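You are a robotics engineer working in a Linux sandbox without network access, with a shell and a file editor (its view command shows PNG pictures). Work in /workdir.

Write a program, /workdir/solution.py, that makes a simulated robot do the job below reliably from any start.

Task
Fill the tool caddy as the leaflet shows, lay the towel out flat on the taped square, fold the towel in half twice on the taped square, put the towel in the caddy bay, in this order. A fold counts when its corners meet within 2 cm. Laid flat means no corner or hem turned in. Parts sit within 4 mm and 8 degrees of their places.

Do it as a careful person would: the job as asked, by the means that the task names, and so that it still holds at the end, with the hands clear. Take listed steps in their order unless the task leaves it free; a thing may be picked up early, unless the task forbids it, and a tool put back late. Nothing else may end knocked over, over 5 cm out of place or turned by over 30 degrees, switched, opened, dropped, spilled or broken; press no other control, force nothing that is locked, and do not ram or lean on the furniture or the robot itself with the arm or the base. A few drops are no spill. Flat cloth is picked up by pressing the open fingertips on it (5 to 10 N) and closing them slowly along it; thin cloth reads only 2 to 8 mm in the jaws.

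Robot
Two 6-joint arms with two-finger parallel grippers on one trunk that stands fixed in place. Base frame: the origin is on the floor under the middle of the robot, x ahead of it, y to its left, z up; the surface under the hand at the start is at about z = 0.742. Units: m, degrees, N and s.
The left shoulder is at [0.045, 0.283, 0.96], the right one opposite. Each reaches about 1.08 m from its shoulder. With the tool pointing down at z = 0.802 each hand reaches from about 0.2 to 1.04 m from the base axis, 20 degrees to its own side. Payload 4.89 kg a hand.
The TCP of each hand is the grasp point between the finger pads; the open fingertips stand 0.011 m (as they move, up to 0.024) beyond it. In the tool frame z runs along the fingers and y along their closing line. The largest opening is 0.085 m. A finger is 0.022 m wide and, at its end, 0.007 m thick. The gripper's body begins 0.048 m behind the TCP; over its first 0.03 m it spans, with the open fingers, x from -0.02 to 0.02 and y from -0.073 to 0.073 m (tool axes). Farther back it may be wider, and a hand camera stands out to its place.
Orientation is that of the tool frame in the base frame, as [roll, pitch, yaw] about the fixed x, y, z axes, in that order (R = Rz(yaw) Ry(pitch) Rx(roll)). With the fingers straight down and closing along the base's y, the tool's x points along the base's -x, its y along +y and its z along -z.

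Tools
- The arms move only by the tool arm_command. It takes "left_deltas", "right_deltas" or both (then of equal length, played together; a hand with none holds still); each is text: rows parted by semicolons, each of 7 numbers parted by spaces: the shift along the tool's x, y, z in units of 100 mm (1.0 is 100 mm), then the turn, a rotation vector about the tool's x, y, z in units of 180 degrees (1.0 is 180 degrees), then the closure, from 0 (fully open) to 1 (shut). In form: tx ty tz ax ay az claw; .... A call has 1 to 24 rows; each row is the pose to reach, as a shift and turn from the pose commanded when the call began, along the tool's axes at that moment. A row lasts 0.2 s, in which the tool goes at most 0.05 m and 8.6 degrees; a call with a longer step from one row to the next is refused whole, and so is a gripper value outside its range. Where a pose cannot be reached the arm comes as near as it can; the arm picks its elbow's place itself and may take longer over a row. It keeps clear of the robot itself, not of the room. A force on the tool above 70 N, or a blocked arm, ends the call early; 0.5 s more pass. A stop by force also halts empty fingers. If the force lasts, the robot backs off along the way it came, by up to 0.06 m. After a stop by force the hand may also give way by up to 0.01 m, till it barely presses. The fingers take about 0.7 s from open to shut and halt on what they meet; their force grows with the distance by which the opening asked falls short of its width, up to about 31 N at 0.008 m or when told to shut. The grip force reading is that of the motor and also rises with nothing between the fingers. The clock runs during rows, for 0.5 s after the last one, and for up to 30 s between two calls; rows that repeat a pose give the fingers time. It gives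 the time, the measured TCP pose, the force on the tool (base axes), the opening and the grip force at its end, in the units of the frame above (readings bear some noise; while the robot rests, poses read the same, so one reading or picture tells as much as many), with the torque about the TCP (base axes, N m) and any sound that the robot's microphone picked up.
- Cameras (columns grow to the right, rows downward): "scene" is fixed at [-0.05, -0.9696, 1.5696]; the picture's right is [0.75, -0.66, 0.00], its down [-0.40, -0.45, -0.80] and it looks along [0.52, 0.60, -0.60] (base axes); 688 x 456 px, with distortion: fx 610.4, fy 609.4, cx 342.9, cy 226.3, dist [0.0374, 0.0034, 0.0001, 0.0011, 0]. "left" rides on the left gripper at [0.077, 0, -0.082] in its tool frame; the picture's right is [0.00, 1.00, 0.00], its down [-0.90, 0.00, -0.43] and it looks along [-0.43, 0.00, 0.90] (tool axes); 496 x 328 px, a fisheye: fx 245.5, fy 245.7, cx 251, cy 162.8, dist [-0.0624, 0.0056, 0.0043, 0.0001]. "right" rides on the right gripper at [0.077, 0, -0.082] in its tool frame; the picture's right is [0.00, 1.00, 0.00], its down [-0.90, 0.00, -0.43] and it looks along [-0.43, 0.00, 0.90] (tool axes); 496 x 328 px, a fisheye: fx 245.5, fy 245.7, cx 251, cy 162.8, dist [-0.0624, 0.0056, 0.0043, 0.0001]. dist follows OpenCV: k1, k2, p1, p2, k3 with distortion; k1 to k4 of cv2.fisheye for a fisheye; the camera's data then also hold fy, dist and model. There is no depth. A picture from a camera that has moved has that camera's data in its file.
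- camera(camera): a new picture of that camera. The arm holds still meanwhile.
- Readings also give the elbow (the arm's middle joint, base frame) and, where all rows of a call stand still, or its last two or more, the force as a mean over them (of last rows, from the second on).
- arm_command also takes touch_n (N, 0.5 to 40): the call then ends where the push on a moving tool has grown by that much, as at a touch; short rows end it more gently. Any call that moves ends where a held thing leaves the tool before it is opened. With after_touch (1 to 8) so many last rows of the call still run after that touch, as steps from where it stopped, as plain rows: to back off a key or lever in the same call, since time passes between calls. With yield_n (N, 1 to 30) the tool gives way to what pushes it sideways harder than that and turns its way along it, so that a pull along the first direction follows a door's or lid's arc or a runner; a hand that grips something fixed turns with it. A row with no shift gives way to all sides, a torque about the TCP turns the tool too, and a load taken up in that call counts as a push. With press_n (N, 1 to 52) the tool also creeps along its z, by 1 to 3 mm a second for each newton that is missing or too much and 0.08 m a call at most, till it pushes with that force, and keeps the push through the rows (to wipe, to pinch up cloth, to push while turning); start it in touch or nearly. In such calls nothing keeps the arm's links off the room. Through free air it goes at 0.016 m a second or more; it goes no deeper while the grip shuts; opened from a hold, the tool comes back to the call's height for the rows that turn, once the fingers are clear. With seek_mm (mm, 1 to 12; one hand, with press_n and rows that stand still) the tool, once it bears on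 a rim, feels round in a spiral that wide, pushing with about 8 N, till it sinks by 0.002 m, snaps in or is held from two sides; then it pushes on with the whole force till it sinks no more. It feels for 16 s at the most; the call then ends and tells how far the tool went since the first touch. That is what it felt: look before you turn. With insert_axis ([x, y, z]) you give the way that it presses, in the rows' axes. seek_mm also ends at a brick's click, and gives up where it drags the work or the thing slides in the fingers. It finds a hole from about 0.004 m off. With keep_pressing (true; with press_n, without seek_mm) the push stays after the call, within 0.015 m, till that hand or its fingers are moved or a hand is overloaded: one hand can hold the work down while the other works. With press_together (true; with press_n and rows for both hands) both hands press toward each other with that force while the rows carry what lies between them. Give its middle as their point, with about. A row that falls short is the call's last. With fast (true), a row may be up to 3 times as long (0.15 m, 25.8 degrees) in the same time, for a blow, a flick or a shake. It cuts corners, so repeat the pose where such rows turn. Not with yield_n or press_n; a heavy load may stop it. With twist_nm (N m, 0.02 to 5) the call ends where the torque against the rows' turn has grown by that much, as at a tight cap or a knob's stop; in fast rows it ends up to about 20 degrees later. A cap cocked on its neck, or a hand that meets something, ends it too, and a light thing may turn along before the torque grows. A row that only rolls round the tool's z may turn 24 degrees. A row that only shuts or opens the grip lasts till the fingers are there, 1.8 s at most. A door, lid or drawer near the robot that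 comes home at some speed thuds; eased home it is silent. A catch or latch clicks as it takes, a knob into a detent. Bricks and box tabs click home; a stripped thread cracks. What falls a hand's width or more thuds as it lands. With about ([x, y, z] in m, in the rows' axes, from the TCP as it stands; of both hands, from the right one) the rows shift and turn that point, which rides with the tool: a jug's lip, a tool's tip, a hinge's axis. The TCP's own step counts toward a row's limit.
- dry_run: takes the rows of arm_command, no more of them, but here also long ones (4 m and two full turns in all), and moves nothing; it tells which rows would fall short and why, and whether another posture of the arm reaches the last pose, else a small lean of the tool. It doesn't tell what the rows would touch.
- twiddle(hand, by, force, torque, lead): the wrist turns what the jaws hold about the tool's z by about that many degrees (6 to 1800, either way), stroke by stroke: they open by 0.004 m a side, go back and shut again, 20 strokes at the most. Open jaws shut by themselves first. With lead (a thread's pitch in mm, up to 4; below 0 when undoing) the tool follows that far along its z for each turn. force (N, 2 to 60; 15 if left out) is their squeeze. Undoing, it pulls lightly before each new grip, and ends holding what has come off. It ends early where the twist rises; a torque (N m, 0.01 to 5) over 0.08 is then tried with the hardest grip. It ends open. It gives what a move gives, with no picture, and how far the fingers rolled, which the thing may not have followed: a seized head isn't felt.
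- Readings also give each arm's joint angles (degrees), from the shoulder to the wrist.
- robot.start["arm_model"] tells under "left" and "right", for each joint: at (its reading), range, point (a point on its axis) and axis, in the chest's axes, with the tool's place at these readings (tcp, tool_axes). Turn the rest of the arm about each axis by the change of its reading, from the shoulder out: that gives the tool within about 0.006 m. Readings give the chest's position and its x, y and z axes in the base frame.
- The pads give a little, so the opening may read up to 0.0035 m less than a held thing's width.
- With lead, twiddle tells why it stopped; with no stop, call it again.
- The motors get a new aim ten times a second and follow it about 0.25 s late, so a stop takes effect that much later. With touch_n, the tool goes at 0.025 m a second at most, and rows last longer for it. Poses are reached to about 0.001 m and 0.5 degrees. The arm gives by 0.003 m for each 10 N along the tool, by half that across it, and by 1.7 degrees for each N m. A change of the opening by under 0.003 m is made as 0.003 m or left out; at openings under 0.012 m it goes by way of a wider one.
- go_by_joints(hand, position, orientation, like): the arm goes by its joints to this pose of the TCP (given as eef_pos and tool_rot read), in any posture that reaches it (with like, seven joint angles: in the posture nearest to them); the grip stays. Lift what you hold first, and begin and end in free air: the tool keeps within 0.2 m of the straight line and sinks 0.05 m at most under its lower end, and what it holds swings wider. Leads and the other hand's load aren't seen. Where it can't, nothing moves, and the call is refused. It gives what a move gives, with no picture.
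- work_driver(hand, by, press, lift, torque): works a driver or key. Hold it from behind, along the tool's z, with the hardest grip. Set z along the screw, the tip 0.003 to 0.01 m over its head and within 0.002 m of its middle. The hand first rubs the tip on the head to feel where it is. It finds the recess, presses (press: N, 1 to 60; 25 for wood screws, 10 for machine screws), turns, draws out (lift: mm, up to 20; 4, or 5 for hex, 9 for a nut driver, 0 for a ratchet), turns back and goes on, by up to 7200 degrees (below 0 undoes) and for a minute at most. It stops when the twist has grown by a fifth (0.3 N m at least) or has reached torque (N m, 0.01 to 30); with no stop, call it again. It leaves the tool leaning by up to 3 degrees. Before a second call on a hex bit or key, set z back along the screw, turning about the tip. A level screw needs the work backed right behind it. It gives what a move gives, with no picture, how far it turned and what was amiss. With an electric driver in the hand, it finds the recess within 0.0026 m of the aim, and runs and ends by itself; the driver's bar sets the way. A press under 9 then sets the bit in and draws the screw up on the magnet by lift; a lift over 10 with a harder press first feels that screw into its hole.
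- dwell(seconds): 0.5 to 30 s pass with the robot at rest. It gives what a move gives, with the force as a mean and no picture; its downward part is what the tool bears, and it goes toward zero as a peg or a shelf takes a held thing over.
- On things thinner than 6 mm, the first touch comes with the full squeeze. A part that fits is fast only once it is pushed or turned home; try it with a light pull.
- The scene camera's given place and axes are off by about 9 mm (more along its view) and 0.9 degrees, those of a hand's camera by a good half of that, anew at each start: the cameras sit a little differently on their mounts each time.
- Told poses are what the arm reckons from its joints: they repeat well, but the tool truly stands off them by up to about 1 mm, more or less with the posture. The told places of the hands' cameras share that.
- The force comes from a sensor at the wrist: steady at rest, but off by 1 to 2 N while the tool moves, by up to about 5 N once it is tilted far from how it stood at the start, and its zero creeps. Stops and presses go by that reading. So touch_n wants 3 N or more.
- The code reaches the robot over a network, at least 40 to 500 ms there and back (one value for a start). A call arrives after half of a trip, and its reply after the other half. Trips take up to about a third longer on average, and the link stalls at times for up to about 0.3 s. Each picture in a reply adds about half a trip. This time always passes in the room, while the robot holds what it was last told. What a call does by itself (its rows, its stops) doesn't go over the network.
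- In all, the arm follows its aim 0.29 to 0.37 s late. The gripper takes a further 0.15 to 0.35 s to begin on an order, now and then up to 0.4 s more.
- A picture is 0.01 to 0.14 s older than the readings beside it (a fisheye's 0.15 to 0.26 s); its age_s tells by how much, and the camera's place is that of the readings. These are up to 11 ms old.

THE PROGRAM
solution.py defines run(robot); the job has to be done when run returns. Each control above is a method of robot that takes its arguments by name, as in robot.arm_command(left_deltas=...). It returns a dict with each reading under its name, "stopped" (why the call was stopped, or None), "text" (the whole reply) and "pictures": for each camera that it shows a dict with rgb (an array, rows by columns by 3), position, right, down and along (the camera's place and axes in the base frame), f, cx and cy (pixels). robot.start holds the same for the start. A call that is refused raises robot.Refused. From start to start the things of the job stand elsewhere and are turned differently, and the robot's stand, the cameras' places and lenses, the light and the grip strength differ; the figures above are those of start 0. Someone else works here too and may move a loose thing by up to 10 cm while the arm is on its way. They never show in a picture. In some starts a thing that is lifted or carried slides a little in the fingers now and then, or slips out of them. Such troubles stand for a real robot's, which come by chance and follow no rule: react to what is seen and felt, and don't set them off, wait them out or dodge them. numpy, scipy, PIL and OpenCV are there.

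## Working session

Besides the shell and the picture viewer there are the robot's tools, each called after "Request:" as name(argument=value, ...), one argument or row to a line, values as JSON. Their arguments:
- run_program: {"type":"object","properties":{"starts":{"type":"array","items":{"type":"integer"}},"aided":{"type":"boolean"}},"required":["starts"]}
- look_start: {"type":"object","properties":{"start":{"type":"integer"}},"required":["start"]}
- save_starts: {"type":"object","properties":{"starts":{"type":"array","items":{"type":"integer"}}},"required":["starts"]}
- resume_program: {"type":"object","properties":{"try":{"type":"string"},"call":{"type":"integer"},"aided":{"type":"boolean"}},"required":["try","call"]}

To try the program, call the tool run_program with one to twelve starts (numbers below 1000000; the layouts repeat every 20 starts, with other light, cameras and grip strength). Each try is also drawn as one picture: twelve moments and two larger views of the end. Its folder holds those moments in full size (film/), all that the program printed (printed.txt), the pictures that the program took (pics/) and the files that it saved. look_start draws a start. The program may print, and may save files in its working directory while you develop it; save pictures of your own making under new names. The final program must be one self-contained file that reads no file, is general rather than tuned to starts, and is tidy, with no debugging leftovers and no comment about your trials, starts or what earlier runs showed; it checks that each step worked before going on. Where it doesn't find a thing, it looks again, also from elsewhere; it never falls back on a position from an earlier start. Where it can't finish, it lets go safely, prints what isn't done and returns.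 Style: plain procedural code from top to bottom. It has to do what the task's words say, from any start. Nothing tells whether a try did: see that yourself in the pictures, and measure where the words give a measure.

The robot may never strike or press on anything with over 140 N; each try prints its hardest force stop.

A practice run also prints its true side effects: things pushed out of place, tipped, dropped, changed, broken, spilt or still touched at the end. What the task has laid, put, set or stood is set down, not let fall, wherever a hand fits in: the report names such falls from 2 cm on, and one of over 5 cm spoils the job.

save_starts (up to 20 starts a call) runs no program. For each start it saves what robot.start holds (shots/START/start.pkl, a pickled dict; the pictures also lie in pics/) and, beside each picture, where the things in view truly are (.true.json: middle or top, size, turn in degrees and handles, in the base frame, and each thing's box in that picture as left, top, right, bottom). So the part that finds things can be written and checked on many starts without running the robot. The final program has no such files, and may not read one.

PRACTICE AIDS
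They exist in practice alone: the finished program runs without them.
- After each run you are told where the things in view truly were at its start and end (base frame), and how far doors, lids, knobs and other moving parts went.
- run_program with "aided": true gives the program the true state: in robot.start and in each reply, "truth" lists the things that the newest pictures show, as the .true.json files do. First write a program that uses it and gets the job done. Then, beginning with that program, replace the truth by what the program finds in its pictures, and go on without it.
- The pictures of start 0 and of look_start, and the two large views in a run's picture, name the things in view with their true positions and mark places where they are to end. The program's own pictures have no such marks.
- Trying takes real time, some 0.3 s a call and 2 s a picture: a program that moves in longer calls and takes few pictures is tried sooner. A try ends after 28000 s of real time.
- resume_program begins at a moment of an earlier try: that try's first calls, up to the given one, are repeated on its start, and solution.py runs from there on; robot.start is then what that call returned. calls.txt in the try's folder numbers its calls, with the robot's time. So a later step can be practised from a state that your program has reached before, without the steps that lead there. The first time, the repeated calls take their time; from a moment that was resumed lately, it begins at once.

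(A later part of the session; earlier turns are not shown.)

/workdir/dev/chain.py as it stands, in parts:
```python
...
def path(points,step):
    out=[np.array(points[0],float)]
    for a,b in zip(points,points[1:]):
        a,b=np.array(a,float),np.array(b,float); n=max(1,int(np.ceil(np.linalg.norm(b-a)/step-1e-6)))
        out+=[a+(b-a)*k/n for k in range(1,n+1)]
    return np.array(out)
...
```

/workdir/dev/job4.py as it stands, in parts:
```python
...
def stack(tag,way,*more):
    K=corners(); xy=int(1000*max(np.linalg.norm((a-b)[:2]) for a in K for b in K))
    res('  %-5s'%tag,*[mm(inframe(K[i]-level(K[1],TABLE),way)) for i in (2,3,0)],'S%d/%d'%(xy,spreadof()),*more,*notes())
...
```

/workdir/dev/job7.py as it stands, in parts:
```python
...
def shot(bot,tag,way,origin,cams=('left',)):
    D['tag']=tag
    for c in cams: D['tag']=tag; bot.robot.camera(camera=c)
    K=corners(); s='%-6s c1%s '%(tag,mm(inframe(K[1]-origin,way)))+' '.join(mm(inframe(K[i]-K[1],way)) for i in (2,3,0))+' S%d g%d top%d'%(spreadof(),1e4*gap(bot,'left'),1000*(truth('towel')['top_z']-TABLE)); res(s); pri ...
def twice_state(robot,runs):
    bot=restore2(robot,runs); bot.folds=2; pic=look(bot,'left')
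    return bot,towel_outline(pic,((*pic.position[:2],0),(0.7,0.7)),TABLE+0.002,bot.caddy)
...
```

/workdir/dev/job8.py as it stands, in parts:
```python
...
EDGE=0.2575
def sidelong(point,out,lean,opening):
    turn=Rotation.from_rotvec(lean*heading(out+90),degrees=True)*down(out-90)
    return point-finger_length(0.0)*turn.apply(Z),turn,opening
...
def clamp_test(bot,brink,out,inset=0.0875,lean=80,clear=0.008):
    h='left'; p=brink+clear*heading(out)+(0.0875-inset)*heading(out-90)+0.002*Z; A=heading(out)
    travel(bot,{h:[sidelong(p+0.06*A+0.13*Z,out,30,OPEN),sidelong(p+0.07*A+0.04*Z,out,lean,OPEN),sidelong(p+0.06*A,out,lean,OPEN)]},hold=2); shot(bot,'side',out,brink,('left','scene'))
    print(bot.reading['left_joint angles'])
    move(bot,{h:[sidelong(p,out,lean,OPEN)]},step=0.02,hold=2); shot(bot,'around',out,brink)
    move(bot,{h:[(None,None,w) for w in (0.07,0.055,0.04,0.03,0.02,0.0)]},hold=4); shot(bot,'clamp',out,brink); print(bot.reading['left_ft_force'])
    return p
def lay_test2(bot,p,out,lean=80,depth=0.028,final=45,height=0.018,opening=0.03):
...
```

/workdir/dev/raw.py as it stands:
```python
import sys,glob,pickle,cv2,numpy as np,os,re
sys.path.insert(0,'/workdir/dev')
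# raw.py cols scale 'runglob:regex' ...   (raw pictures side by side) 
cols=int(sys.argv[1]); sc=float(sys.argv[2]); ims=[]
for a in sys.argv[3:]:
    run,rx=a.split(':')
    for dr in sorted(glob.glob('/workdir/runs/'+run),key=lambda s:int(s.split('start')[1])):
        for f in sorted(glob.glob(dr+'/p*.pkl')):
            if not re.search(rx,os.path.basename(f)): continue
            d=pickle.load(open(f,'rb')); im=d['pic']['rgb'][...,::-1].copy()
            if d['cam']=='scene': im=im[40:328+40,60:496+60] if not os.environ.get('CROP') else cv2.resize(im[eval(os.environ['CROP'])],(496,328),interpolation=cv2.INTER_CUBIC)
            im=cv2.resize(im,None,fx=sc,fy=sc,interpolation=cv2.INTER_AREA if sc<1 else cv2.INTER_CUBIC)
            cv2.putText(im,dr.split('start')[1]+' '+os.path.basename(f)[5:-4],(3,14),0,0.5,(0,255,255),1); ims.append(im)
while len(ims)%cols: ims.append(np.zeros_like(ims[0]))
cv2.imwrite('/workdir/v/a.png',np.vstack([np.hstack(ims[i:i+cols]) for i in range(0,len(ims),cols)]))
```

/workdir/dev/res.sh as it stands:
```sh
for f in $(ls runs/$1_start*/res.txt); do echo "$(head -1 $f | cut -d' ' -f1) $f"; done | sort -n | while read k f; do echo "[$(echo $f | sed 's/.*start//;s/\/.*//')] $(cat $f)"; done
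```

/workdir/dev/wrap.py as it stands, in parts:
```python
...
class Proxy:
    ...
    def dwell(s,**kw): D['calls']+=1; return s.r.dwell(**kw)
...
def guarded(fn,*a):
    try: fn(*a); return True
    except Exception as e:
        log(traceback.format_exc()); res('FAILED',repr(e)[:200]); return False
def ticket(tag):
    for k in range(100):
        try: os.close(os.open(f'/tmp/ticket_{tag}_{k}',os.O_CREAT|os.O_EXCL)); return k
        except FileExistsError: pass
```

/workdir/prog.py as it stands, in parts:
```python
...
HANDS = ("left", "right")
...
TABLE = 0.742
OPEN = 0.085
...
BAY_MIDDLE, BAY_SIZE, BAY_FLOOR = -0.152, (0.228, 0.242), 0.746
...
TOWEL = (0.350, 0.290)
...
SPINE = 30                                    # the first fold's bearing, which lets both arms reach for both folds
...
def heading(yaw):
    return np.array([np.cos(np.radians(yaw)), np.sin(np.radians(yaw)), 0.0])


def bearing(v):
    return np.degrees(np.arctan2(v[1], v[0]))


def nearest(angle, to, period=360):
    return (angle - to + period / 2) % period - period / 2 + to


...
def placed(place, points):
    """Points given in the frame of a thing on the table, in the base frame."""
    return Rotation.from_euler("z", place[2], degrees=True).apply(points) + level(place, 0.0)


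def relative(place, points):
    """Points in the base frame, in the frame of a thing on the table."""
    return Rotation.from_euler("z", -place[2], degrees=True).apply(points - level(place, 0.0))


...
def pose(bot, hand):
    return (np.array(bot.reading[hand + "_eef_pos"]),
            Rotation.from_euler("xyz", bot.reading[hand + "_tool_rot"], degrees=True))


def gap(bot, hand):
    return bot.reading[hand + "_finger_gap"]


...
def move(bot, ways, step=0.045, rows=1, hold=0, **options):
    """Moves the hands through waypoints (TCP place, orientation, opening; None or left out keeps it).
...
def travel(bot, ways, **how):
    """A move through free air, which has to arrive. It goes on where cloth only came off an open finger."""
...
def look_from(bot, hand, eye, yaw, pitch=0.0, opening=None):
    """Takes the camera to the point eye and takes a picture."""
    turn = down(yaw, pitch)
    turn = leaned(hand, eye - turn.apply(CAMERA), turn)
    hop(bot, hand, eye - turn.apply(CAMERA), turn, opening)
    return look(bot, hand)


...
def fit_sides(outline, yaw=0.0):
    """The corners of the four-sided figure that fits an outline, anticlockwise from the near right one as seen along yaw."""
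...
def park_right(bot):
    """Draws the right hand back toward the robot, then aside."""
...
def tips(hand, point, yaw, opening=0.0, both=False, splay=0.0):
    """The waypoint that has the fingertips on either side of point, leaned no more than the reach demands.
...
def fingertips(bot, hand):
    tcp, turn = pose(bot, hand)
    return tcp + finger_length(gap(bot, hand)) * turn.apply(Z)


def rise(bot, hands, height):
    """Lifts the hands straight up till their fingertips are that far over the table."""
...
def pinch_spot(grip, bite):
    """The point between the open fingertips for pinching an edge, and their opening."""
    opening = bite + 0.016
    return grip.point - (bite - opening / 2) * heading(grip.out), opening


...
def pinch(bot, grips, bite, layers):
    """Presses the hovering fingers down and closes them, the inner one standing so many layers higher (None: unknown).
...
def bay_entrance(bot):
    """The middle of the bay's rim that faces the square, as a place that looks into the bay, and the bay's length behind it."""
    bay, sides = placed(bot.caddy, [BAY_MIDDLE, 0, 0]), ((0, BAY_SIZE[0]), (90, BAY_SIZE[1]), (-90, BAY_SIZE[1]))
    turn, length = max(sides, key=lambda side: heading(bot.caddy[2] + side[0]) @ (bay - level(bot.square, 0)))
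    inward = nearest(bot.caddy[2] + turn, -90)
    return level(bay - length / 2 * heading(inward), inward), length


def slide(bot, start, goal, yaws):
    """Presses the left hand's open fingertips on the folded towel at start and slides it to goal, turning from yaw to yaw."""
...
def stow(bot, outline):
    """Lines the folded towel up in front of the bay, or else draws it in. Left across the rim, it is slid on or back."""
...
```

```bash
cd /workdir; bash dev/res.sh 088 | cut -c1-170
```

```text
[644] 0
lay z[2,1,1,2] open 0.98 top 10 a1.029 hem32 g[29,29] curl ->fold_first
  ONCE  [-5,2,1] [-6,5,2] top 12 len [178,180] at [28,5] ->fold_second g[26,26]
  TWICE [3,5,4] [5,4,11] [-3,1,11] S8/11 ->stow g[35,58] share0.00 z[54]
  FAR [-1,5,8,7]
  TWICE [3,5,3] [4,5,11] [-3,0,11] S8/11 ->stow
PRINT Looking where the towel lies: the towel slipped from the fingers.
  BAY   [0,4,19] [0,10,25] [-26,-8,17] S31/32 True centre [-9,32] t256 g[13]
PRINT The caddy is filled, and the towel lies in its bay, folded twice.
[647] 1
lay z[1,1,1,2] open 0.99 top 10 a1.029 hem32 drawn hem32 g[36,36] curl ->fold_first
  ONCE  [3,5,1] [2,6,2] top 12 len [175,179] at [-20,-9] ->fold_second g[29,31]
  TWICE [5,-3,3] [5,-3,9] [1,3,10] S7/10 ->stow g[55,65] share0.00 z[58]
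  FAR [-3,0,3,0]
  TWICE [5,-2,3] [6,-2,10] [2,2,10] S6/11 ->stow
PRINT Looking at the towel again: the fingers closed without the towel.
  TWICE [6,-3,3] [5,-2,10] [1,2,10] S7/10 ->stow g[0]
PRINT Looking at the towel again: the fingers closed without the towel.
  TWICE [5,-2,3] [6,-2,10] [1,2,10] S7/11 ->stow g[0]
  BAY   [2,-4,6] [1,1,18] [-34,-14,15] S38/38 True centre [-4,16] t290 g[41]
PRINT The caddy is filled, and the towel lies in its bay, folded twice.
[643] 2
lay z[2,1,1,1] open 0.98 top 10 a1.031 hem32 g[23,23] curl ->fold_first
  ONCE  [2,3,1] [-1,2,2] top 13 len [179,180] at [31,8] ->fold_second g[21,23]
  TWICE [3,-2,3] [6,2,9] [-1,1,12] S7/11 ->stow g[36,60] share0.00 z[51]
  FAR [6,10,5,6]
  TWICE [3,-2,3] [6,1,9] [-1,0,12] S7/11 ->stow
PRINT Looking at the towel again: the fingers closed without the towel.
  TWICE [3,-1,2] [6,5,11] [-15,-5,12] S22/22 ->spread g[5]
lay z[3,1,1,23] open 0.39 top 37 a0.413 hem02 g[21,23] ->spread
lay z[2,1,2,8] open 0.45 top 41 a0.473 hem12 g[23,31] ->spread
lay z[2,1,4,29] open 0.57 top 57 a0.607 hem12 g[36,29] ->spread
PRINT Looking at the towel again: the towel is not where it was seen.
lay z[2,1,4,29] open 0.57 top 57 a0.607 hem03 ->spread
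PRINT Looking at the towel again: the towel is not where it was seen.
lay z[2,1,4,29] open 0.57 top 57 a0.607 hem03 ->spread
PRINT Looking at the towel again: the towel is not where it was seen.
lay z[2,1,4,29] open 0.57 top 57 a0.607 hem03 ->spread
PRINT Looking at the towel again: the towel is not where it was seen.
lay z[2,1,4,29] open 0.57 top 57 a0.609 hem03 ->spread
PRINT Looking at the towel again: the towel is not where it was seen.
lay z[2,1,4,29] open 0.57 top 57 a0.607 hem03 ->spread
PRINT Looking at the towel again: the towel is not where it was seen.
lay z[2,1,4,29] open 0.57 top 57 a0.608 hem03 ->spread
PRINT Looking at the towel again: the towel is not where it was seen.
lay z[2,1,4,29] open 0.57 top 57 a0.607 hem03 ->spread
PRINT Looking at the towel again: the towel is not where it was seen.
lay z[2,1,4,29] open 0.57 top 57 a0.609 hem03 ->spread
PRINT Looking at the towel again: the towel is not where it was seen.
PRINT Stopped because the towel would not come right. Not done: laying the towel flat; the first fold; the second fold; putting the towel in the bay.
[655] 3
lay z[1,1,1,2] open 0.99 top 10 a1.026 hem32 g[29,24] curl ->fold_first
  ONCE  [-3,4,1] [-1,5,2] top 13 len [177,178] at [22,-30] ->fold_second g[24,24]
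  TWICE [5,2,2] [8,6,9] [4,2,12] S9/12 ->stow g[80,64] share0.00 z[54]
  FAR [3,8,-2,-2]
  TWICE [5,2,2] [8,5,9] [2,2,12] S9/12 ->stow
  TWICE [5,2,2] [8,5,9] [2,2,12] S9/12 ->stow
  BAY   [-1,1,7] [-4,12,16] [-31,-9,15] S34/34 True centre [-13,21] t265 g[24]
PRINT The caddy is filled, and the towel lies in its bay, folded twice.
[659] 4
lay z[1,1,1,2] open 0.98 top 11 a1.022 hem32 g[27,45] curl ->fold_first
  ONCE  [4,2,1] [-2,4,2] top 13 len [177,181] at [-26,-41] ->fold_second g[24,24]
  TWICE [3,-2,3] [0,-7,10] [-4,-1,16] S7/15 ->stow g[51,63] share0.00 z[56]
  FAR [9,11,0,-1]
  TWICE [3,-3,3] [0,-7,10] [-4,-1,17] S7/16 ->stow
  BAY   [-1,-2,6] [-3,-3,17] [-35,-10,20] S36/39 True centre [-3,20] t233 g[48]
PRINT The caddy is filled, and the towel lies in its bay, folded twice.
[653] 5
lay z[1,1,1,1] open 0.98 top 10 a1.025 hem32 g[30,34] curl ->fold_first
  ONCE  [1,-2,1] [-9,0,2] top 14 len [180,180] at [29,-31] ->fold_second g[23,34]
  TWICE [-2,-1,2] [5,12,13] [-3,8,9] S15/18 ->stow g[42,57] share0.00 z[56]
  FAR [1,7,2,3]
  TWICE [-2,-2,2] [4,12,13] [-3,7,9] S14/18 ->stow
  BAY   [-2,-1,6] [1,14,17] [-29,-3,14] S33/33 True centre [-4,17] t256 g[34]
PRINT The caddy is filled, and the towel lies in its bay, folded twice.
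[657] 6
lay z[1,1,2,1] open 0.97 top 12 a1.018 hem32 g[28,28] curl ->fold_first
  ONCE  [-17,-8,2] [-12,-2,2] top 16 len [174,178] at [-50,-39] ->fold_second g[28,24]
  TWICE [-8,16,3] [-9,23,18] [-20,-1,6] S26/29 ->stow g[43,32] share0.09 z[51]
  FAR [6,11,2,-1]
  TWICE [-8,17,3] [-9,23,18] [-19,-1,7] S25/29 ->stow
  BAY   [-7,18,7] [-13,24,25] [-30,-6,7] S34/39 True centre [-5,15] t292 g[24]
PRINT The caddy is filled, and the towel lies in its bay, folded twice.
[640] 7
lay z[1,1,1,3] open 0.94 top 16 a0.990 hem32 g[32,36] ->spread
lay z[2,2,1,2] open 0.99 top 12 a1.025 hem01 g[27,32] curl ->fold_first
  ONCE  [-1,-2,2] [-5,2,1] top 8 len [183,178] at [-25,-37] ->fold_second g[24,27]
  TWICE [-2,1,3] [4,9,11] [-4,6,13] S10/14 ->stow g[52,64] share0.00 z[55]
  FAR [3,8,19,19]
  TWICE [-1,1,3] [4,9,10] [-4,6,13] S9/14 ->stow
  BAY   [-2,1,7] [-1,12,18] [-32,-3,14] S34/34 True centre [1,18] t291 g[64]
PRINT The caddy is filled, and the towel lies in its bay, folded twice.
[648] 8
lay z[1,1,1,1] open 0.98 top 11 a1.037 hem32 g[27,36] curl ->fold_first
  ONCE  [-3,2,1] [-6,1,2] top 12 len [181,181] at [-22,-31] ->fold_second g[24,27]
  TWICE [2,1,2] [4,5,10] [-4,0,11] S9/11 ->stow g[36,56] share0.00 z[56]
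  FAR [1,6,-3,-3]
  TWICE [2,1,2] [4,5,10] [-3,-1,11] S9/11 ->stow
  BAY   [-1,1,7] [0,9,17] [-30,-6,13] S34/34 True centre [1,18] t230 g[53]
PRINT The caddy is filled, and the towel lies in its bay, folded twice.
[652] 9
lay z[1,5,1,2] open 0.99 top 10 a1.028 hem32 g[23,26] curll ->uncurl
PRINT Looking at the towel again: the fingers closed without the towel.
lay z[1,4,1,2] open 0.99 top 9 a1.030 g[0] ->fold_first
  ONCE  [1,3,1] [-4,3,2] top 9 len [180,177] at [37,-33] ->fold_second g[26,23]
  TWICE [4,-1,3] [9,9,9] [7,12,14] S14/19 ->stow g[43,59] share0.00 z[54]
  FAR [2,6,8,7]
  TWICE [4,-2,3] [10,11,9] [7,12,15] S14/20 ->stow
PRINT Looking where the towel lies: test drop.
  BAY   [3,-1,3] [3,15,10] [-7,12,13] S16/18 False centre [-10,228] t299 g[17]
  TWICE [3,-1,3] [3,15,10] [-7,12,13] S16/18 ->stow
  TWICE [3,-1,3] [6,14,10] [-4,14,13] S16/19 ->stow
  BAY   [0,-2,7] [-2,15,15] [-19,6,17] S21/23 True centre [-9,5] t351 g[53]
PRINT The caddy is filled, and the towel lies in its bay, folded twice.
[642] 10
lay z[1,6,1,4] open 0.98 top 10 a1.028 hem32 drawn hem32 g[27,68] curll ->uncurl
lay z[1,6,1,4] open 0.99 top 7 a1.032 g[27] ->fold_first
  ONCE  [-3,-5,2] [-13,4,2] top 15 len [176,180] at [54,43] ->fold_second g[23,23] missl
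  TWICE [-5,4,4] [-5,13,14] [-13,1,15] S14/18 ->stow g[49,65] share0.00 z[55]
  FAR [7,8,3,0]
  TWICE [-4,4,3] [-5,12,14] [-13,0,15] S14/18 ->stow
PRINT Looking where the towel lies: test drop.
  BAY   [-4,4,8] [-6,15,21] [-29,-6,17] S30/31 True centre [13,-9] t311 g[15]
PRINT The caddy is filled, and the towel lies in its bay, folded twice.
[650] 11
lay z[1,4,1,3] open 0.98 top 10 a1.018 hem32 g[23,32] curl ->fold_first
  ONCE  [7,-1,0] [-3,-1,1] top 16 len [176,178] at [-24,-40] ->fold_second g[29,29]
  TWICE [-1,-8,2] [8,6,12] [-1,19,8] S27/27 ->stow g[84,41] share0.00 z[53]
  FAR [-2,5,-1,-1]
  TWICE [0,-8,2] [8,6,12] [0,16,9] S24/25 ->stow
PRINT Looking at the towel again: the fingers closed without the towel.
  TWICE [0,-9,2] [7,5,12] [-2,15,10] S24/25 ->stow g[0]
  BAY   [-1,-9,5] [0,6,17] [-32,-1,16] S32/33 True centre [-4,14] t245 g[20]
PRINT The caddy is filled, and the towel lies in its bay, folded twice.
```

```bash
cd /workdir; cp prog.py dev/prog_088.py; cat >> dev/job8.py <<'EOF'
def pinned_test(bot,o,bite=0.026,back=0.027):
    e,length=bay_entrance(bot); inward=e[2]; way=inward+180; A=heading(inward)
    at=lambda x,z=0.0:placed(e,(x,0,TABLE+z))
    spot=at(-0.055-TOWEL[1]/4); q=fit_sides(o,SPINE)
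    P.slide(bot,q.mean(axis=0),spot,(bearing(q[3]-q[0])-90,way))
    nose=-0.052; pin=nose-0.148+back
    grips={'right':SimpleNamespace(point=at(nose),out=inward,yaw=inward+90,side=0,splay=0)}
    def left(x,z): return tips('left',at(x,z),inward,OPEN,True,22)
    pt,op=pinch_spot(grips['right'],bite)
    travel(bot,{'left':[left(pin-0.03,0.12),left(pin,0.04)],'right':[tips('right',pt+0.16*Z,inward+90,op,True),tips('right',pt+0.05*Z,inward+90,op,True)]},hold=1)
    move(bot,{'left':[left(pin,0.014),left(pin,0.008)]},hold=2); move(bot,{'left':[()]},rows=5,press_n=5)
    z=pose(bot,'left')[0][2]-left(pin,0)[0][2]; print('z',z,bot.reading['left_ft_force'])
    P.pinch(bot,grips,bite,4); shot(bot,'pinch',way,spot,('right',)); print(gap(bot,'right'),bot.reading['left_ft_force'])
    L=nose-bite-pin; last=-0.037
    def right(x,h,lean): return sidelong(at(x,h),inward,lean,0.0)
    def go(tag,*st):
        move(bot,{'left':[left(p,z) for p,a,h,l in st],'right':[right(p+a,h,l) for p,a,h,l in st]},step=0.015,hold=2); shot(bot,tag,way,spot,('right',))
        print(bot.reading['left_ft_force'],bot.reading['stopped'],mm(relative(e,fingertips(bot,'left'))-[0,0,TABLE]),mm(relative(e,fingertips(bot,'right'))-[0,0,TABLE]))
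    go('lift',(pin,0.93*L,0.035,10),(pin,0.70*L,0.066,20))
    go('over',(last,0.70*L,0.066,20))
    go('down',(last,0.83*L,0.05,20),(last,0.88*L,0.03,20))
    move(bot,{'right':[(pose(bot,'right')[0]+0.008*A+0.005*Z,None,0.035)]},hold=3); rise(bot,HANDS,0.13); shot(bot,'free',way,spot,('right','left'))
    park_right(bot)
    P.slide(bot,at(0.036,0.004),at(length/2+TOWEL[1]/4-0.03,0.004),[inward]*2)
    bay=placed(bot.caddy,[BAY_MIDDLE,0,BAY_FLOOR]); shot(bot,'end',way,bay,())
    D['tag']='bay'; look_from(bot,'left',bay+0.3*Z,0,-12,OPEN); stack('BAY',way); print(open('res.txt').read().splitlines()[-1])
def edge_test(bot,o,over=0.047):
    q=fit_sides(o,SPINE); out=90+bot.square[2]; brink=placed(bot.square,[np.clip(0.55-bot.square[0],-0.12,0.12),EDGE,TABLE])
    P.slide(bot,q.mean(axis=0),brink+(over-TOWEL[1]/4)*heading(out),(bearing(q[3]-q[0])-90,out-180))
    p=clamp_test(bot,brink,out,clear=0.006); bot.reading=bot.robot.dwell(seconds=0.7); lay_test2(bot,p,out,depth=over-0.006)
EOF
cat > solution.py <<'EOF'
import sys; sys.path.insert(0,'/workdir/dev')
from job8 import *
def go(robot):
    bot,o=twice_state(robot,'071*'); [pinned_test,edge_test][ticket('ak')](bot,o)
def run(robot): guarded(go,robot)
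EOF
python -c "
import sys; sys.path.insert(0,'dev')
from job8 import *
print(sidelong(np.zeros(3),-90,20,0)[1].apply(Z), tips('left',np.array([.55,0,.742]),-90,OPEN,True,22)[1].apply(Z))"
```

```text
[-1.22464680e-16  3.42020143e-01 -9.39692621e-01] [ 8.32667268e-17 -3.74606593e-01 -9.27183855e-01]
```

Request:
resume_program(
  try="071_start430",
  call=116,
  aided=true,
)

```text
start 430: the program ran to its end; ended at 262 s after 33 calls; force stops 0; side effects: none; picture: runs/089_start430/film.png
truly, at the start (base frame, m): tool caddy middle [0.629, -0.278, 0.756], turned -94.0 degrees; agate mortar middle [0.527, -0.475, 0.761], turned -90.0 degrees; brass sieve middle [0.6, -0.475, 0.76], turned -90.0 degrees; agate pestle middle [0.658, -0.475, 0.783], turned -90.0 degrees; powder brush middle [0.709, -0.475, 0.797], turned -90.0 degrees; micro spatula middle [0.76, -0.475, 0.802], turned -90.0 degrees; towel middle [0.677, 0.07, 0.758], its own corners [[0.62, 0.022, 0.743], [0.6, 0.106, 0.754], [0.714, 0.229, 0.743], [0.776, -0.017, 0.743]], 36% lying open; taped square top [0.7, 0.11, 0.742], turned -90.0 degrees; caddy bay top [0.593, -0.275, 0.746], turned -94.0 degrees; white drying tray middle [0.64, -0.475, 0.754], turned -90.0 degrees; grinding kit leaflet middle [0.972, -0.339, 0.875], turned -87.0 degrees
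truly, at the end (base frame, m): tool caddy middle [0.63, -0.372, 0.756], turned -87.0 degrees; agate mortar middle [0.533, -0.544, 0.761], turned -87.0 degrees; brass sieve middle [0.606, -0.54, 0.76], turned -87.0 degrees; agate pestle middle [0.664, -0.538, 0.783], turned -87.0 degrees; powder brush middle [0.715, -0.535, 0.797], turned -87.0 degrees; micro spatula middle [0.766, -0.532, 0.802], turned -87.0 degrees; towel middle [0.622, -0.178, 0.754], its own corners [[0.664, -0.095, 0.757], [0.683, -0.091, 0.743], [0.679, -0.083, 0.743], [0.673, -0.079, 0.753]], 24% lying open; taped square top [0.7, 0.11, 0.742], turned -90.0 degrees; caddy bay top [0.593, -0.374, 0.746], turned -87.0 degrees; white drying tray middle [0.646, -0.539, 0.754], turned -87.0 degrees; grinding kit leaflet middle [0.972, -0.339, 0.875], turned -87.0 degrees
z 0.001853121217623599 [-0.3, 1.2, 4.9]
pinch  c1[68,-88,1] [6,2,1] [11,4,9] [0,2,15] S15 g852 top30
0.0032 [-0.8, 0.2, 4.2]
lift   c1[68,-84,1] [7,2,0] [10,3,11] [-8,3,15] S21 g859 top72
[-1.5, -3.4, 4.0] None [-172,0,6] [-107,-2,60]
over   c1[-67,-80,1] [8,3,1] [10,3,9] [-8,2,12] S19 g864 top78
[-0.5, -2.1, 3.7] None [-37,0,6] [29,1,66]
down   c1[-65,-74,1] [8,3,0] [10,3,8] [-11,1,14] S23 g857 top55
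[-3.1, -3.5, 4.4] None [-37,-1,6] [44,1,33]
free   c1[-62,-92,1] [8,3,0] [14,6,8] [1,18,11] S21 g852 top81
end    c1[186,-92,-3] [8,3,0] [14,6,8] [1,18,11] S21 g852 top81
  BAY   [8,5,1] [11,11,11] [-5,19,15] S19/23
```

```bash
cd /workdir/dev; python raw.py 4 0.8 '089*:p00[2-9]'
```

```text
(no output)
```

View /workdir/v/a.png

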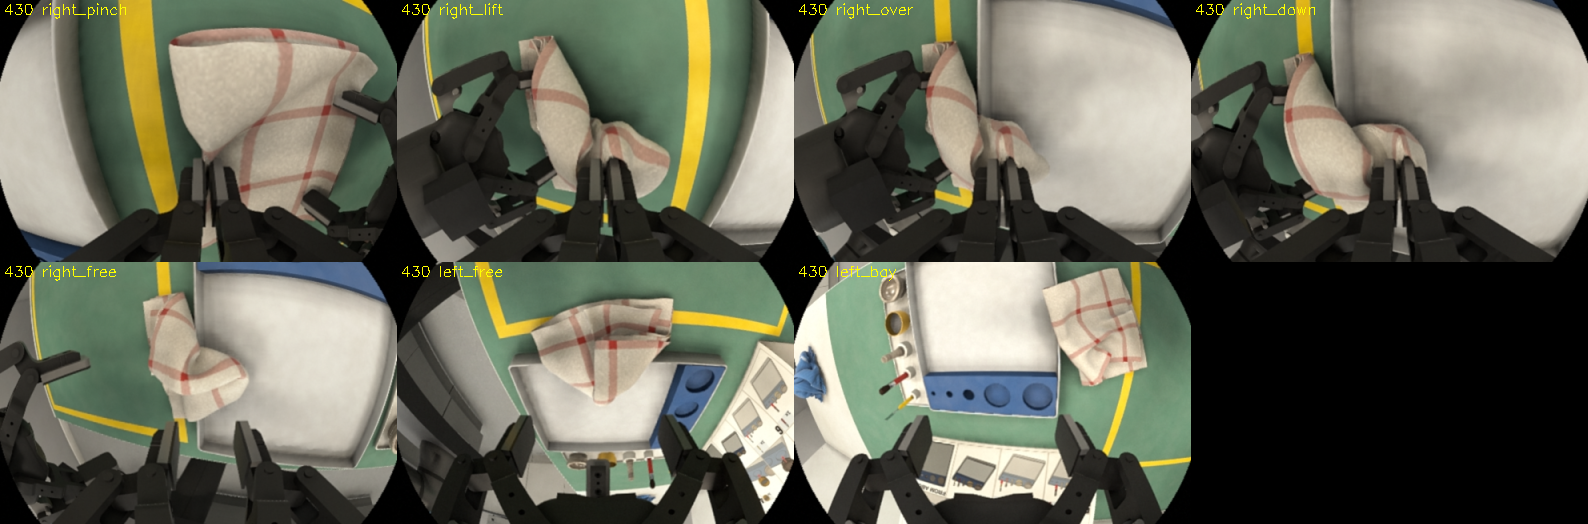

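Request:
resume_program(
  try="071_start430",
  call=116,
  aided=true,
)

```text
start 430: the program ran to its end; ended at 250 s after 27 calls; force stops 0; side effects: none; picture: runs/090_start430/film.png
truly, at the start (base frame, m): tool caddy middle [0.629, -0.278, 0.756], turned -94.0 degrees; agate mortar middle [0.527, -0.475, 0.761], turned -90.0 degrees; brass sieve middle [0.6, -0.475, 0.76], turned -90.0 degrees; agate pestle middle [0.658, -0.475, 0.783], turned -90.0 degrees; powder brush middle [0.709, -0.475, 0.797], turned -90.0 degrees; micro spatula middle [0.76, -0.475, 0.802], turned -90.0 degrees; towel middle [0.677, 0.07, 0.758], its own corners [[0.62, 0.022, 0.743], [0.6, 0.106, 0.754], [0.714, 0.229, 0.743], [0.776, -0.017, 0.743]], 36% lying open; taped square top [0.7, 0.11, 0.742], turned -90.0 degrees; caddy bay top [0.593, -0.275, 0.746], turned -94.0 degrees; white drying tray middle [0.64, -0.475, 0.754], turned -90.0 degrees; grinding kit leaflet middle [0.972, -0.339, 0.875], turned -87.0 degrees
truly, at the end (base frame, m): tool caddy middle [0.629, -0.278, 0.756], turned -94.0 degrees; agate mortar middle [0.527, -0.475, 0.761], turned -90.0 degrees; brass sieve middle [0.6, -0.475, 0.76], turned -90.0 degrees; agate pestle middle [0.658, -0.475, 0.783], turned -90.0 degrees; powder brush middle [0.709, -0.475, 0.797], turned -90.0 degrees; micro spatula middle [0.76, -0.475, 0.802], turned -90.0 degrees; towel middle [0.592, -0.297, 0.755], its own corners [[0.505, -0.36, 0.757], [0.551, -0.333, 0.747], [0.525, -0.371, 0.747], [0.51, -0.369, 0.756]], 23% lying open; taped square top [0.7, 0.11, 0.742], turned -90.0 degrees; caddy bay top [0.593, -0.275, 0.746], turned -94.0 degrees; white drying tray middle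 [0.64, -0.475, 0.754], turned -90.0 degrees; grinding kit leaflet middle [0.972, -0.339, 0.875], turned -87.0 degrees
side   c1[-96,87,1] [-6,-2,1] [-11,-3,8] [-3,-3,13] S13 g852 top22
[-41.1, 52.5, 0.0, 95.2, 73.0, 42.0, -78.5]
around c1[-96,87,1] [-6,-2,1] [-11,-3,8] [-3,-3,13] S13 g852 top22
clamp  c1[-96,87,1] [-7,-2,1] [-10,-3,9] [2,-2,13] S15 g65 top23
[-1.4, 3.8, -0.8]
hung   c1[-80,55,42] [-20,3,9] [-39,0,11] [-50,3,26] S56 g47 top199
over   c1[-73,42,33] [-16,4,9] [-33,7,11] [-44,12,27] S52 g47 top205
held   c1[-45,37,1] [-39,24,0] [-38,38,9] [-29,45,9] S54 g44 top40
[-1.2, -0.6, 0.2]
open   c1[-45,37,1] [-40,23,0] [-39,38,9] [-30,44,10] S55 g304 top32
out    c1[-45,37,1] [-40,23,0] [-39,38,9] [-30,44,10] S55 g304 top31
[-0.6, -1.0, 0.0]
  BAY   [-40,23,5] [-39,38,14] [-30,44,15] S54/55
```

```bash
cd /workdir/dev; python raw.py 4 0.8 '090*:p00[2-9]|p01'
```

```text
(no output)
```

View /workdir/v/a.png

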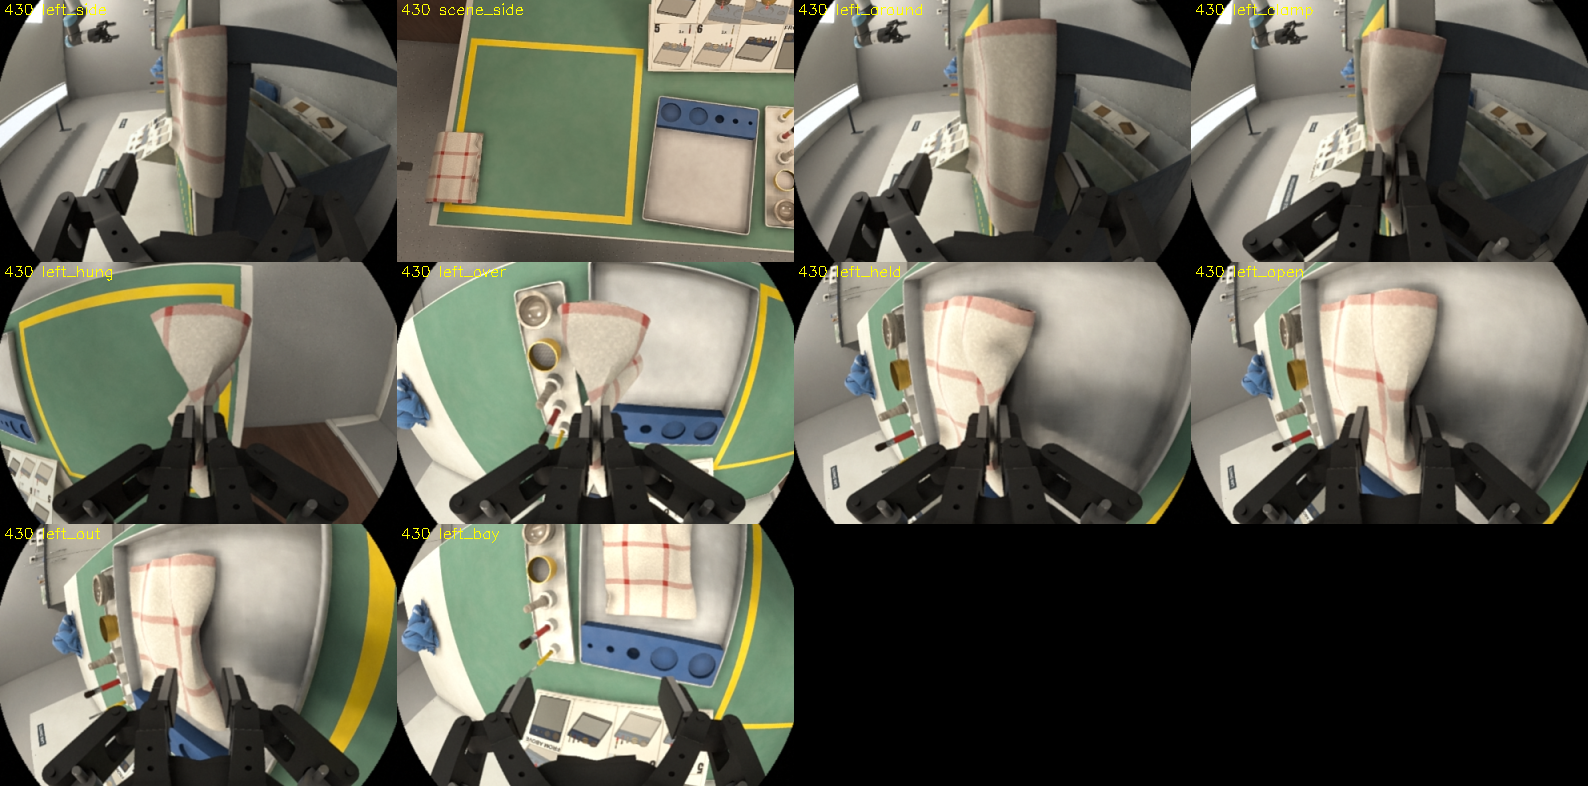

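```bash
cd /workdir; cat >> dev/job8.py <<'EOF'
def hems_test(bot,o,over=0.048,inset=0.05,lean=85,clear=0.005):
    q=fit_sides(o,SPINE); out=90+bot.square[2]; A=heading(out); h='left'; brink=placed(bot.square,[np.clip(0.55-bot.square[0],-0.12,0.12),EDGE,TABLE])
    first=bearing(q[3]-q[0])-90
    P.slide(bot,(q[1]+q[2])/2-0.075*heading(first),brink+(over-0.075)*A,(first,out))
    p=brink+clear*A+(0.0875-inset)*heading(out-90)+0.002*Z; low=p-0.014*Z
    travel(bot,{h:[sidelong(p+0.06*A+0.13*Z,out,30,OPEN),sidelong(p+0.07*A+0.04*Z,out,lean,OPEN),sidelong(low+0.05*A,out,lean,OPEN)]},hold=1); shot(bot,'side',out,brink)
    move(bot,{h:[sidelong(low-0.008*A,out,lean,OPEN)]},step=0.02,hold=1)
    move(bot,{h:[sidelong(low+(p-low)*k-d*A,out,lean,w) for k,w,d in ((0.2,0.075,0.005),(0.4,0.065,0.003),(0.6,0.055,0.001),(0.8,0.045,0),(1,0.035,0),(1,0.02,0),(1,0.0,0))]},hold=6); shot(bot,'clamp',out,brink); print(bot.reading['left_ft_force'])
    depth=over-clear; hang=TOWEL[1]/2-depth; org=brink
    way=[sidelong(p+0.04*Z,out,60,0.0),sidelong(p+hang*(0.75*Z-0.4*A),out,25,0.0),sidelong(p+(hang+0.08)*Z-0.8*hang*A,out,0,0.0)]
    move(bot,{h:way},step=0.025)
    out=nearest(bot.caddy[2],90,90); A=heading(out); bay=placed(bot.caddy,[BAY_MIDDLE,0,BAY_FLOOR]); foot=bay-(0.025+TOWEL[1]/4)*A+(0.0875-inset)*heading(out-90)
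    move(bot,{h:[sidelong(foot+(hang+0.08)*Z,out,0,0.0)]},step=0.035,hold=2); shot(bot,'over',out,bay)
    end=foot+(hang+0.012)*A+0.018*Z
    way=[sidelong(foot+(hang+0.02)*Z,out,0,0.0),sidelong(foot+hang*(0.55*A+0.75*Z),out,25,0.0),sidelong(end,out,45,0.0)]
    move(bot,{h:way},step=0.015,hold=2); shot(bot,'held',out,bay)
    move(bot,{h:[(None,None,0.03)]},hold=3)
    move(bot,{h:[sidelong(end+0.04*A+0.025*Z,out,45,0.03)]},step=0.012,hold=1)
    D['tag']='bay'; look_from(bot,'left',bay+0.3*Z,0,-12,OPEN); stack('BAY',out); print(open('res.txt').read().splitlines()[-1])
def back_test(bot,o):
    import prog_080 as Q
    Q.follow_caddy=lambda bot:None; Q.lies_in_bay=lambda bot:True; Q.still_there=lambda *a:True; Q.cloth_share=lambda *a:0
    out=nearest(bot.caddy[2],0,90); A=heading(out); bay=placed(bot.caddy,[BAY_MIDDLE,0,BAY_FLOOR]); pt=Q.pat; op=Q.pinch
    def pinch(*a): op(*a); shot(bot,'pinch',30,bay)
    def pat(*a):
        move(bot,{'left':[()]},hold=1); shot(bot,'let go',out,bay)
        P.slide(bot,bay-0.035*A,bay-0.07*A,[out]*2); shot(bot,'slid',out,bay)
        a=list(a); a[2]=a[2]-0.035*A; pt(*a); shot(bot,'pat',out,bay)
    Q.pat=pat; Q.pinch=pinch; Q.stow(bot,o)
EOF
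cat > solution.py <<'EOF'
import sys; sys.path.insert(0,'/workdir/dev')
from job8 import *
def go(robot):
    bot,o=twice_state(robot,'071*'); [hems_test,back_test][ticket('al')](bot,o)
def run(robot): guarded(go,robot)
EOF
```

```text
(no output)
```

Request:
resume_program(
  try="071_start430",
  call=116,
  aided=true,
)

```text
start 430: the program ran to its end; ended at 246 s after 20 calls; force stops 0; side effects: none; picture: runs/091_start430/film.png
truly, at the start (base frame, m): tool caddy middle [0.629, -0.278, 0.756], turned -94.0 degrees; agate mortar middle [0.527, -0.475, 0.761], turned -90.0 degrees; brass sieve middle [0.6, -0.475, 0.76], turned -90.0 degrees; agate pestle middle [0.658, -0.475, 0.783], turned -90.0 degrees; powder brush middle [0.709, -0.475, 0.797], turned -90.0 degrees; micro spatula middle [0.76, -0.475, 0.802], turned -90.0 degrees; towel middle [0.677, 0.07, 0.758], its own corners [[0.62, 0.022, 0.743], [0.6, 0.106, 0.754], [0.714, 0.229, 0.743], [0.776, -0.017, 0.743]], 36% lying open; taped square top [0.7, 0.11, 0.742], turned -90.0 degrees; caddy bay top [0.593, -0.275, 0.746], turned -94.0 degrees; white drying tray middle [0.64, -0.475, 0.754], turned -90.0 degrees; grinding kit leaflet middle [0.972, -0.339, 0.875], turned -87.0 degrees
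truly, at the end (base frame, m): tool caddy middle [0.629, -0.278, 0.756], turned -94.0 degrees; agate mortar middle [0.527, -0.475, 0.761], turned -90.0 degrees; brass sieve middle [0.6, -0.475, 0.76], turned -90.0 degrees; agate pestle middle [0.658, -0.475, 0.783], turned -90.0 degrees; powder brush middle [0.709, -0.475, 0.797], turned -90.0 degrees; micro spatula middle [0.76, -0.475, 0.802], turned -90.0 degrees; towel middle [0.611, -0.306, 0.76], its own corners [[0.677, -0.211, 0.764], [0.705, -0.302, 0.747], [0.66, -0.218, 0.747], [0.666, -0.209, 0.747]], 23% lying open; taped square top [0.7, 0.11, 0.742], turned -90.0 degrees; caddy bay top [0.593, -0.275, 0.746], turned -94.0 degrees; white drying tray middle [0.64, -0.475, 0.754], turned -90.0 degrees; grinding kit leaflet middle [0.972, -0.339, 0.875], turned -87.0 degrees
side   c1[2,-86,-44] [10,2,-4] [23,2,-5] [34,1,8] S34 g852 top15
clamp  c1[2,-83,-39] [11,13,16] [32,18,15] [53,2,50] S72 g104 top16
[-1.0, 1.6, -0.4]
over   c1[-16,-107,1] [-63,35,187] [-54,44,205] [-83,32,240] S256 g47 top245
held   c1[-19,-114,1] [55,48,0] [70,53,13] [66,31,54] S90 g47 top59
  BAY   [81,51,5] [90,45,5] [89,34,22] S100/100
```

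```bash
cd /workdir/dev; python raw.py 3 1.0 '091*:p00[2-9]|p01'
```

```text
(no output)
```

View /workdir/v/a.png

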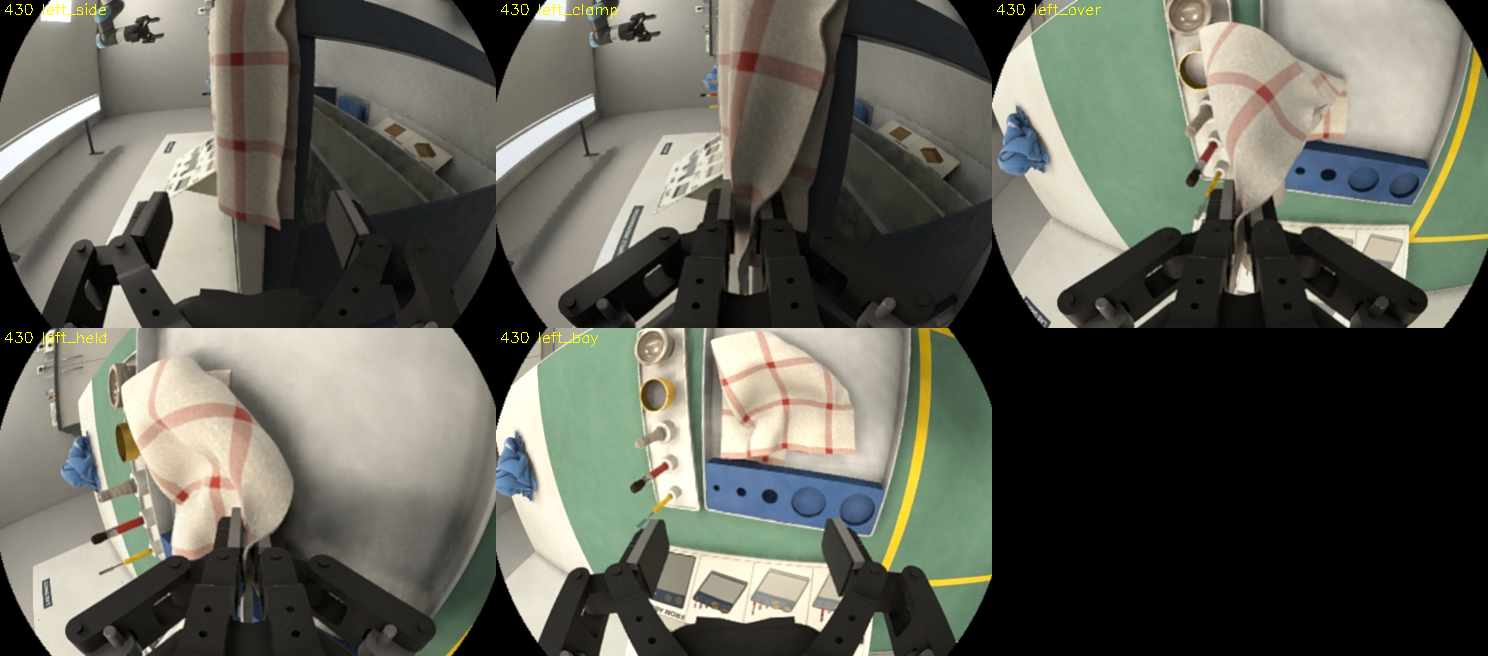

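```bash
cd /workdir; ls dev | tail -40; cat solution.py; wc -l prog.py dev/prog_080.py; nproc
```

```text
o26.py
o27.py
o28.py
o29.py
o3.py
o30.py
o31.py
o32.py
o33.py
o34.py
o35.py
o36.py
o37.py
o38.py
o39.py
o4.py
o40.py
o41.py
o5.py
o6.py
o7.py
o8.py
o9.py
off.py
prog_050.py
prog_071.py
prog_080.py
prog_088.py
prog_nearfold.py
raw.py
res.sh
show.py
show2.py
sides.py
starts.json
sum1.py
t2.py
tw.py
vis0.py
wrap.py
import sys; sys.path.insert(0,'/workdir/dev')
from job8 import *
def go(robot):
    bot,o=twice_state(robot,'071*'); [hems_test,back_test][ticket('al')](bot,o)
def run(robot): guarded(go,robot)
  1419 prog.py
  1376 dev/prog_080.py
  2795 total
2
```

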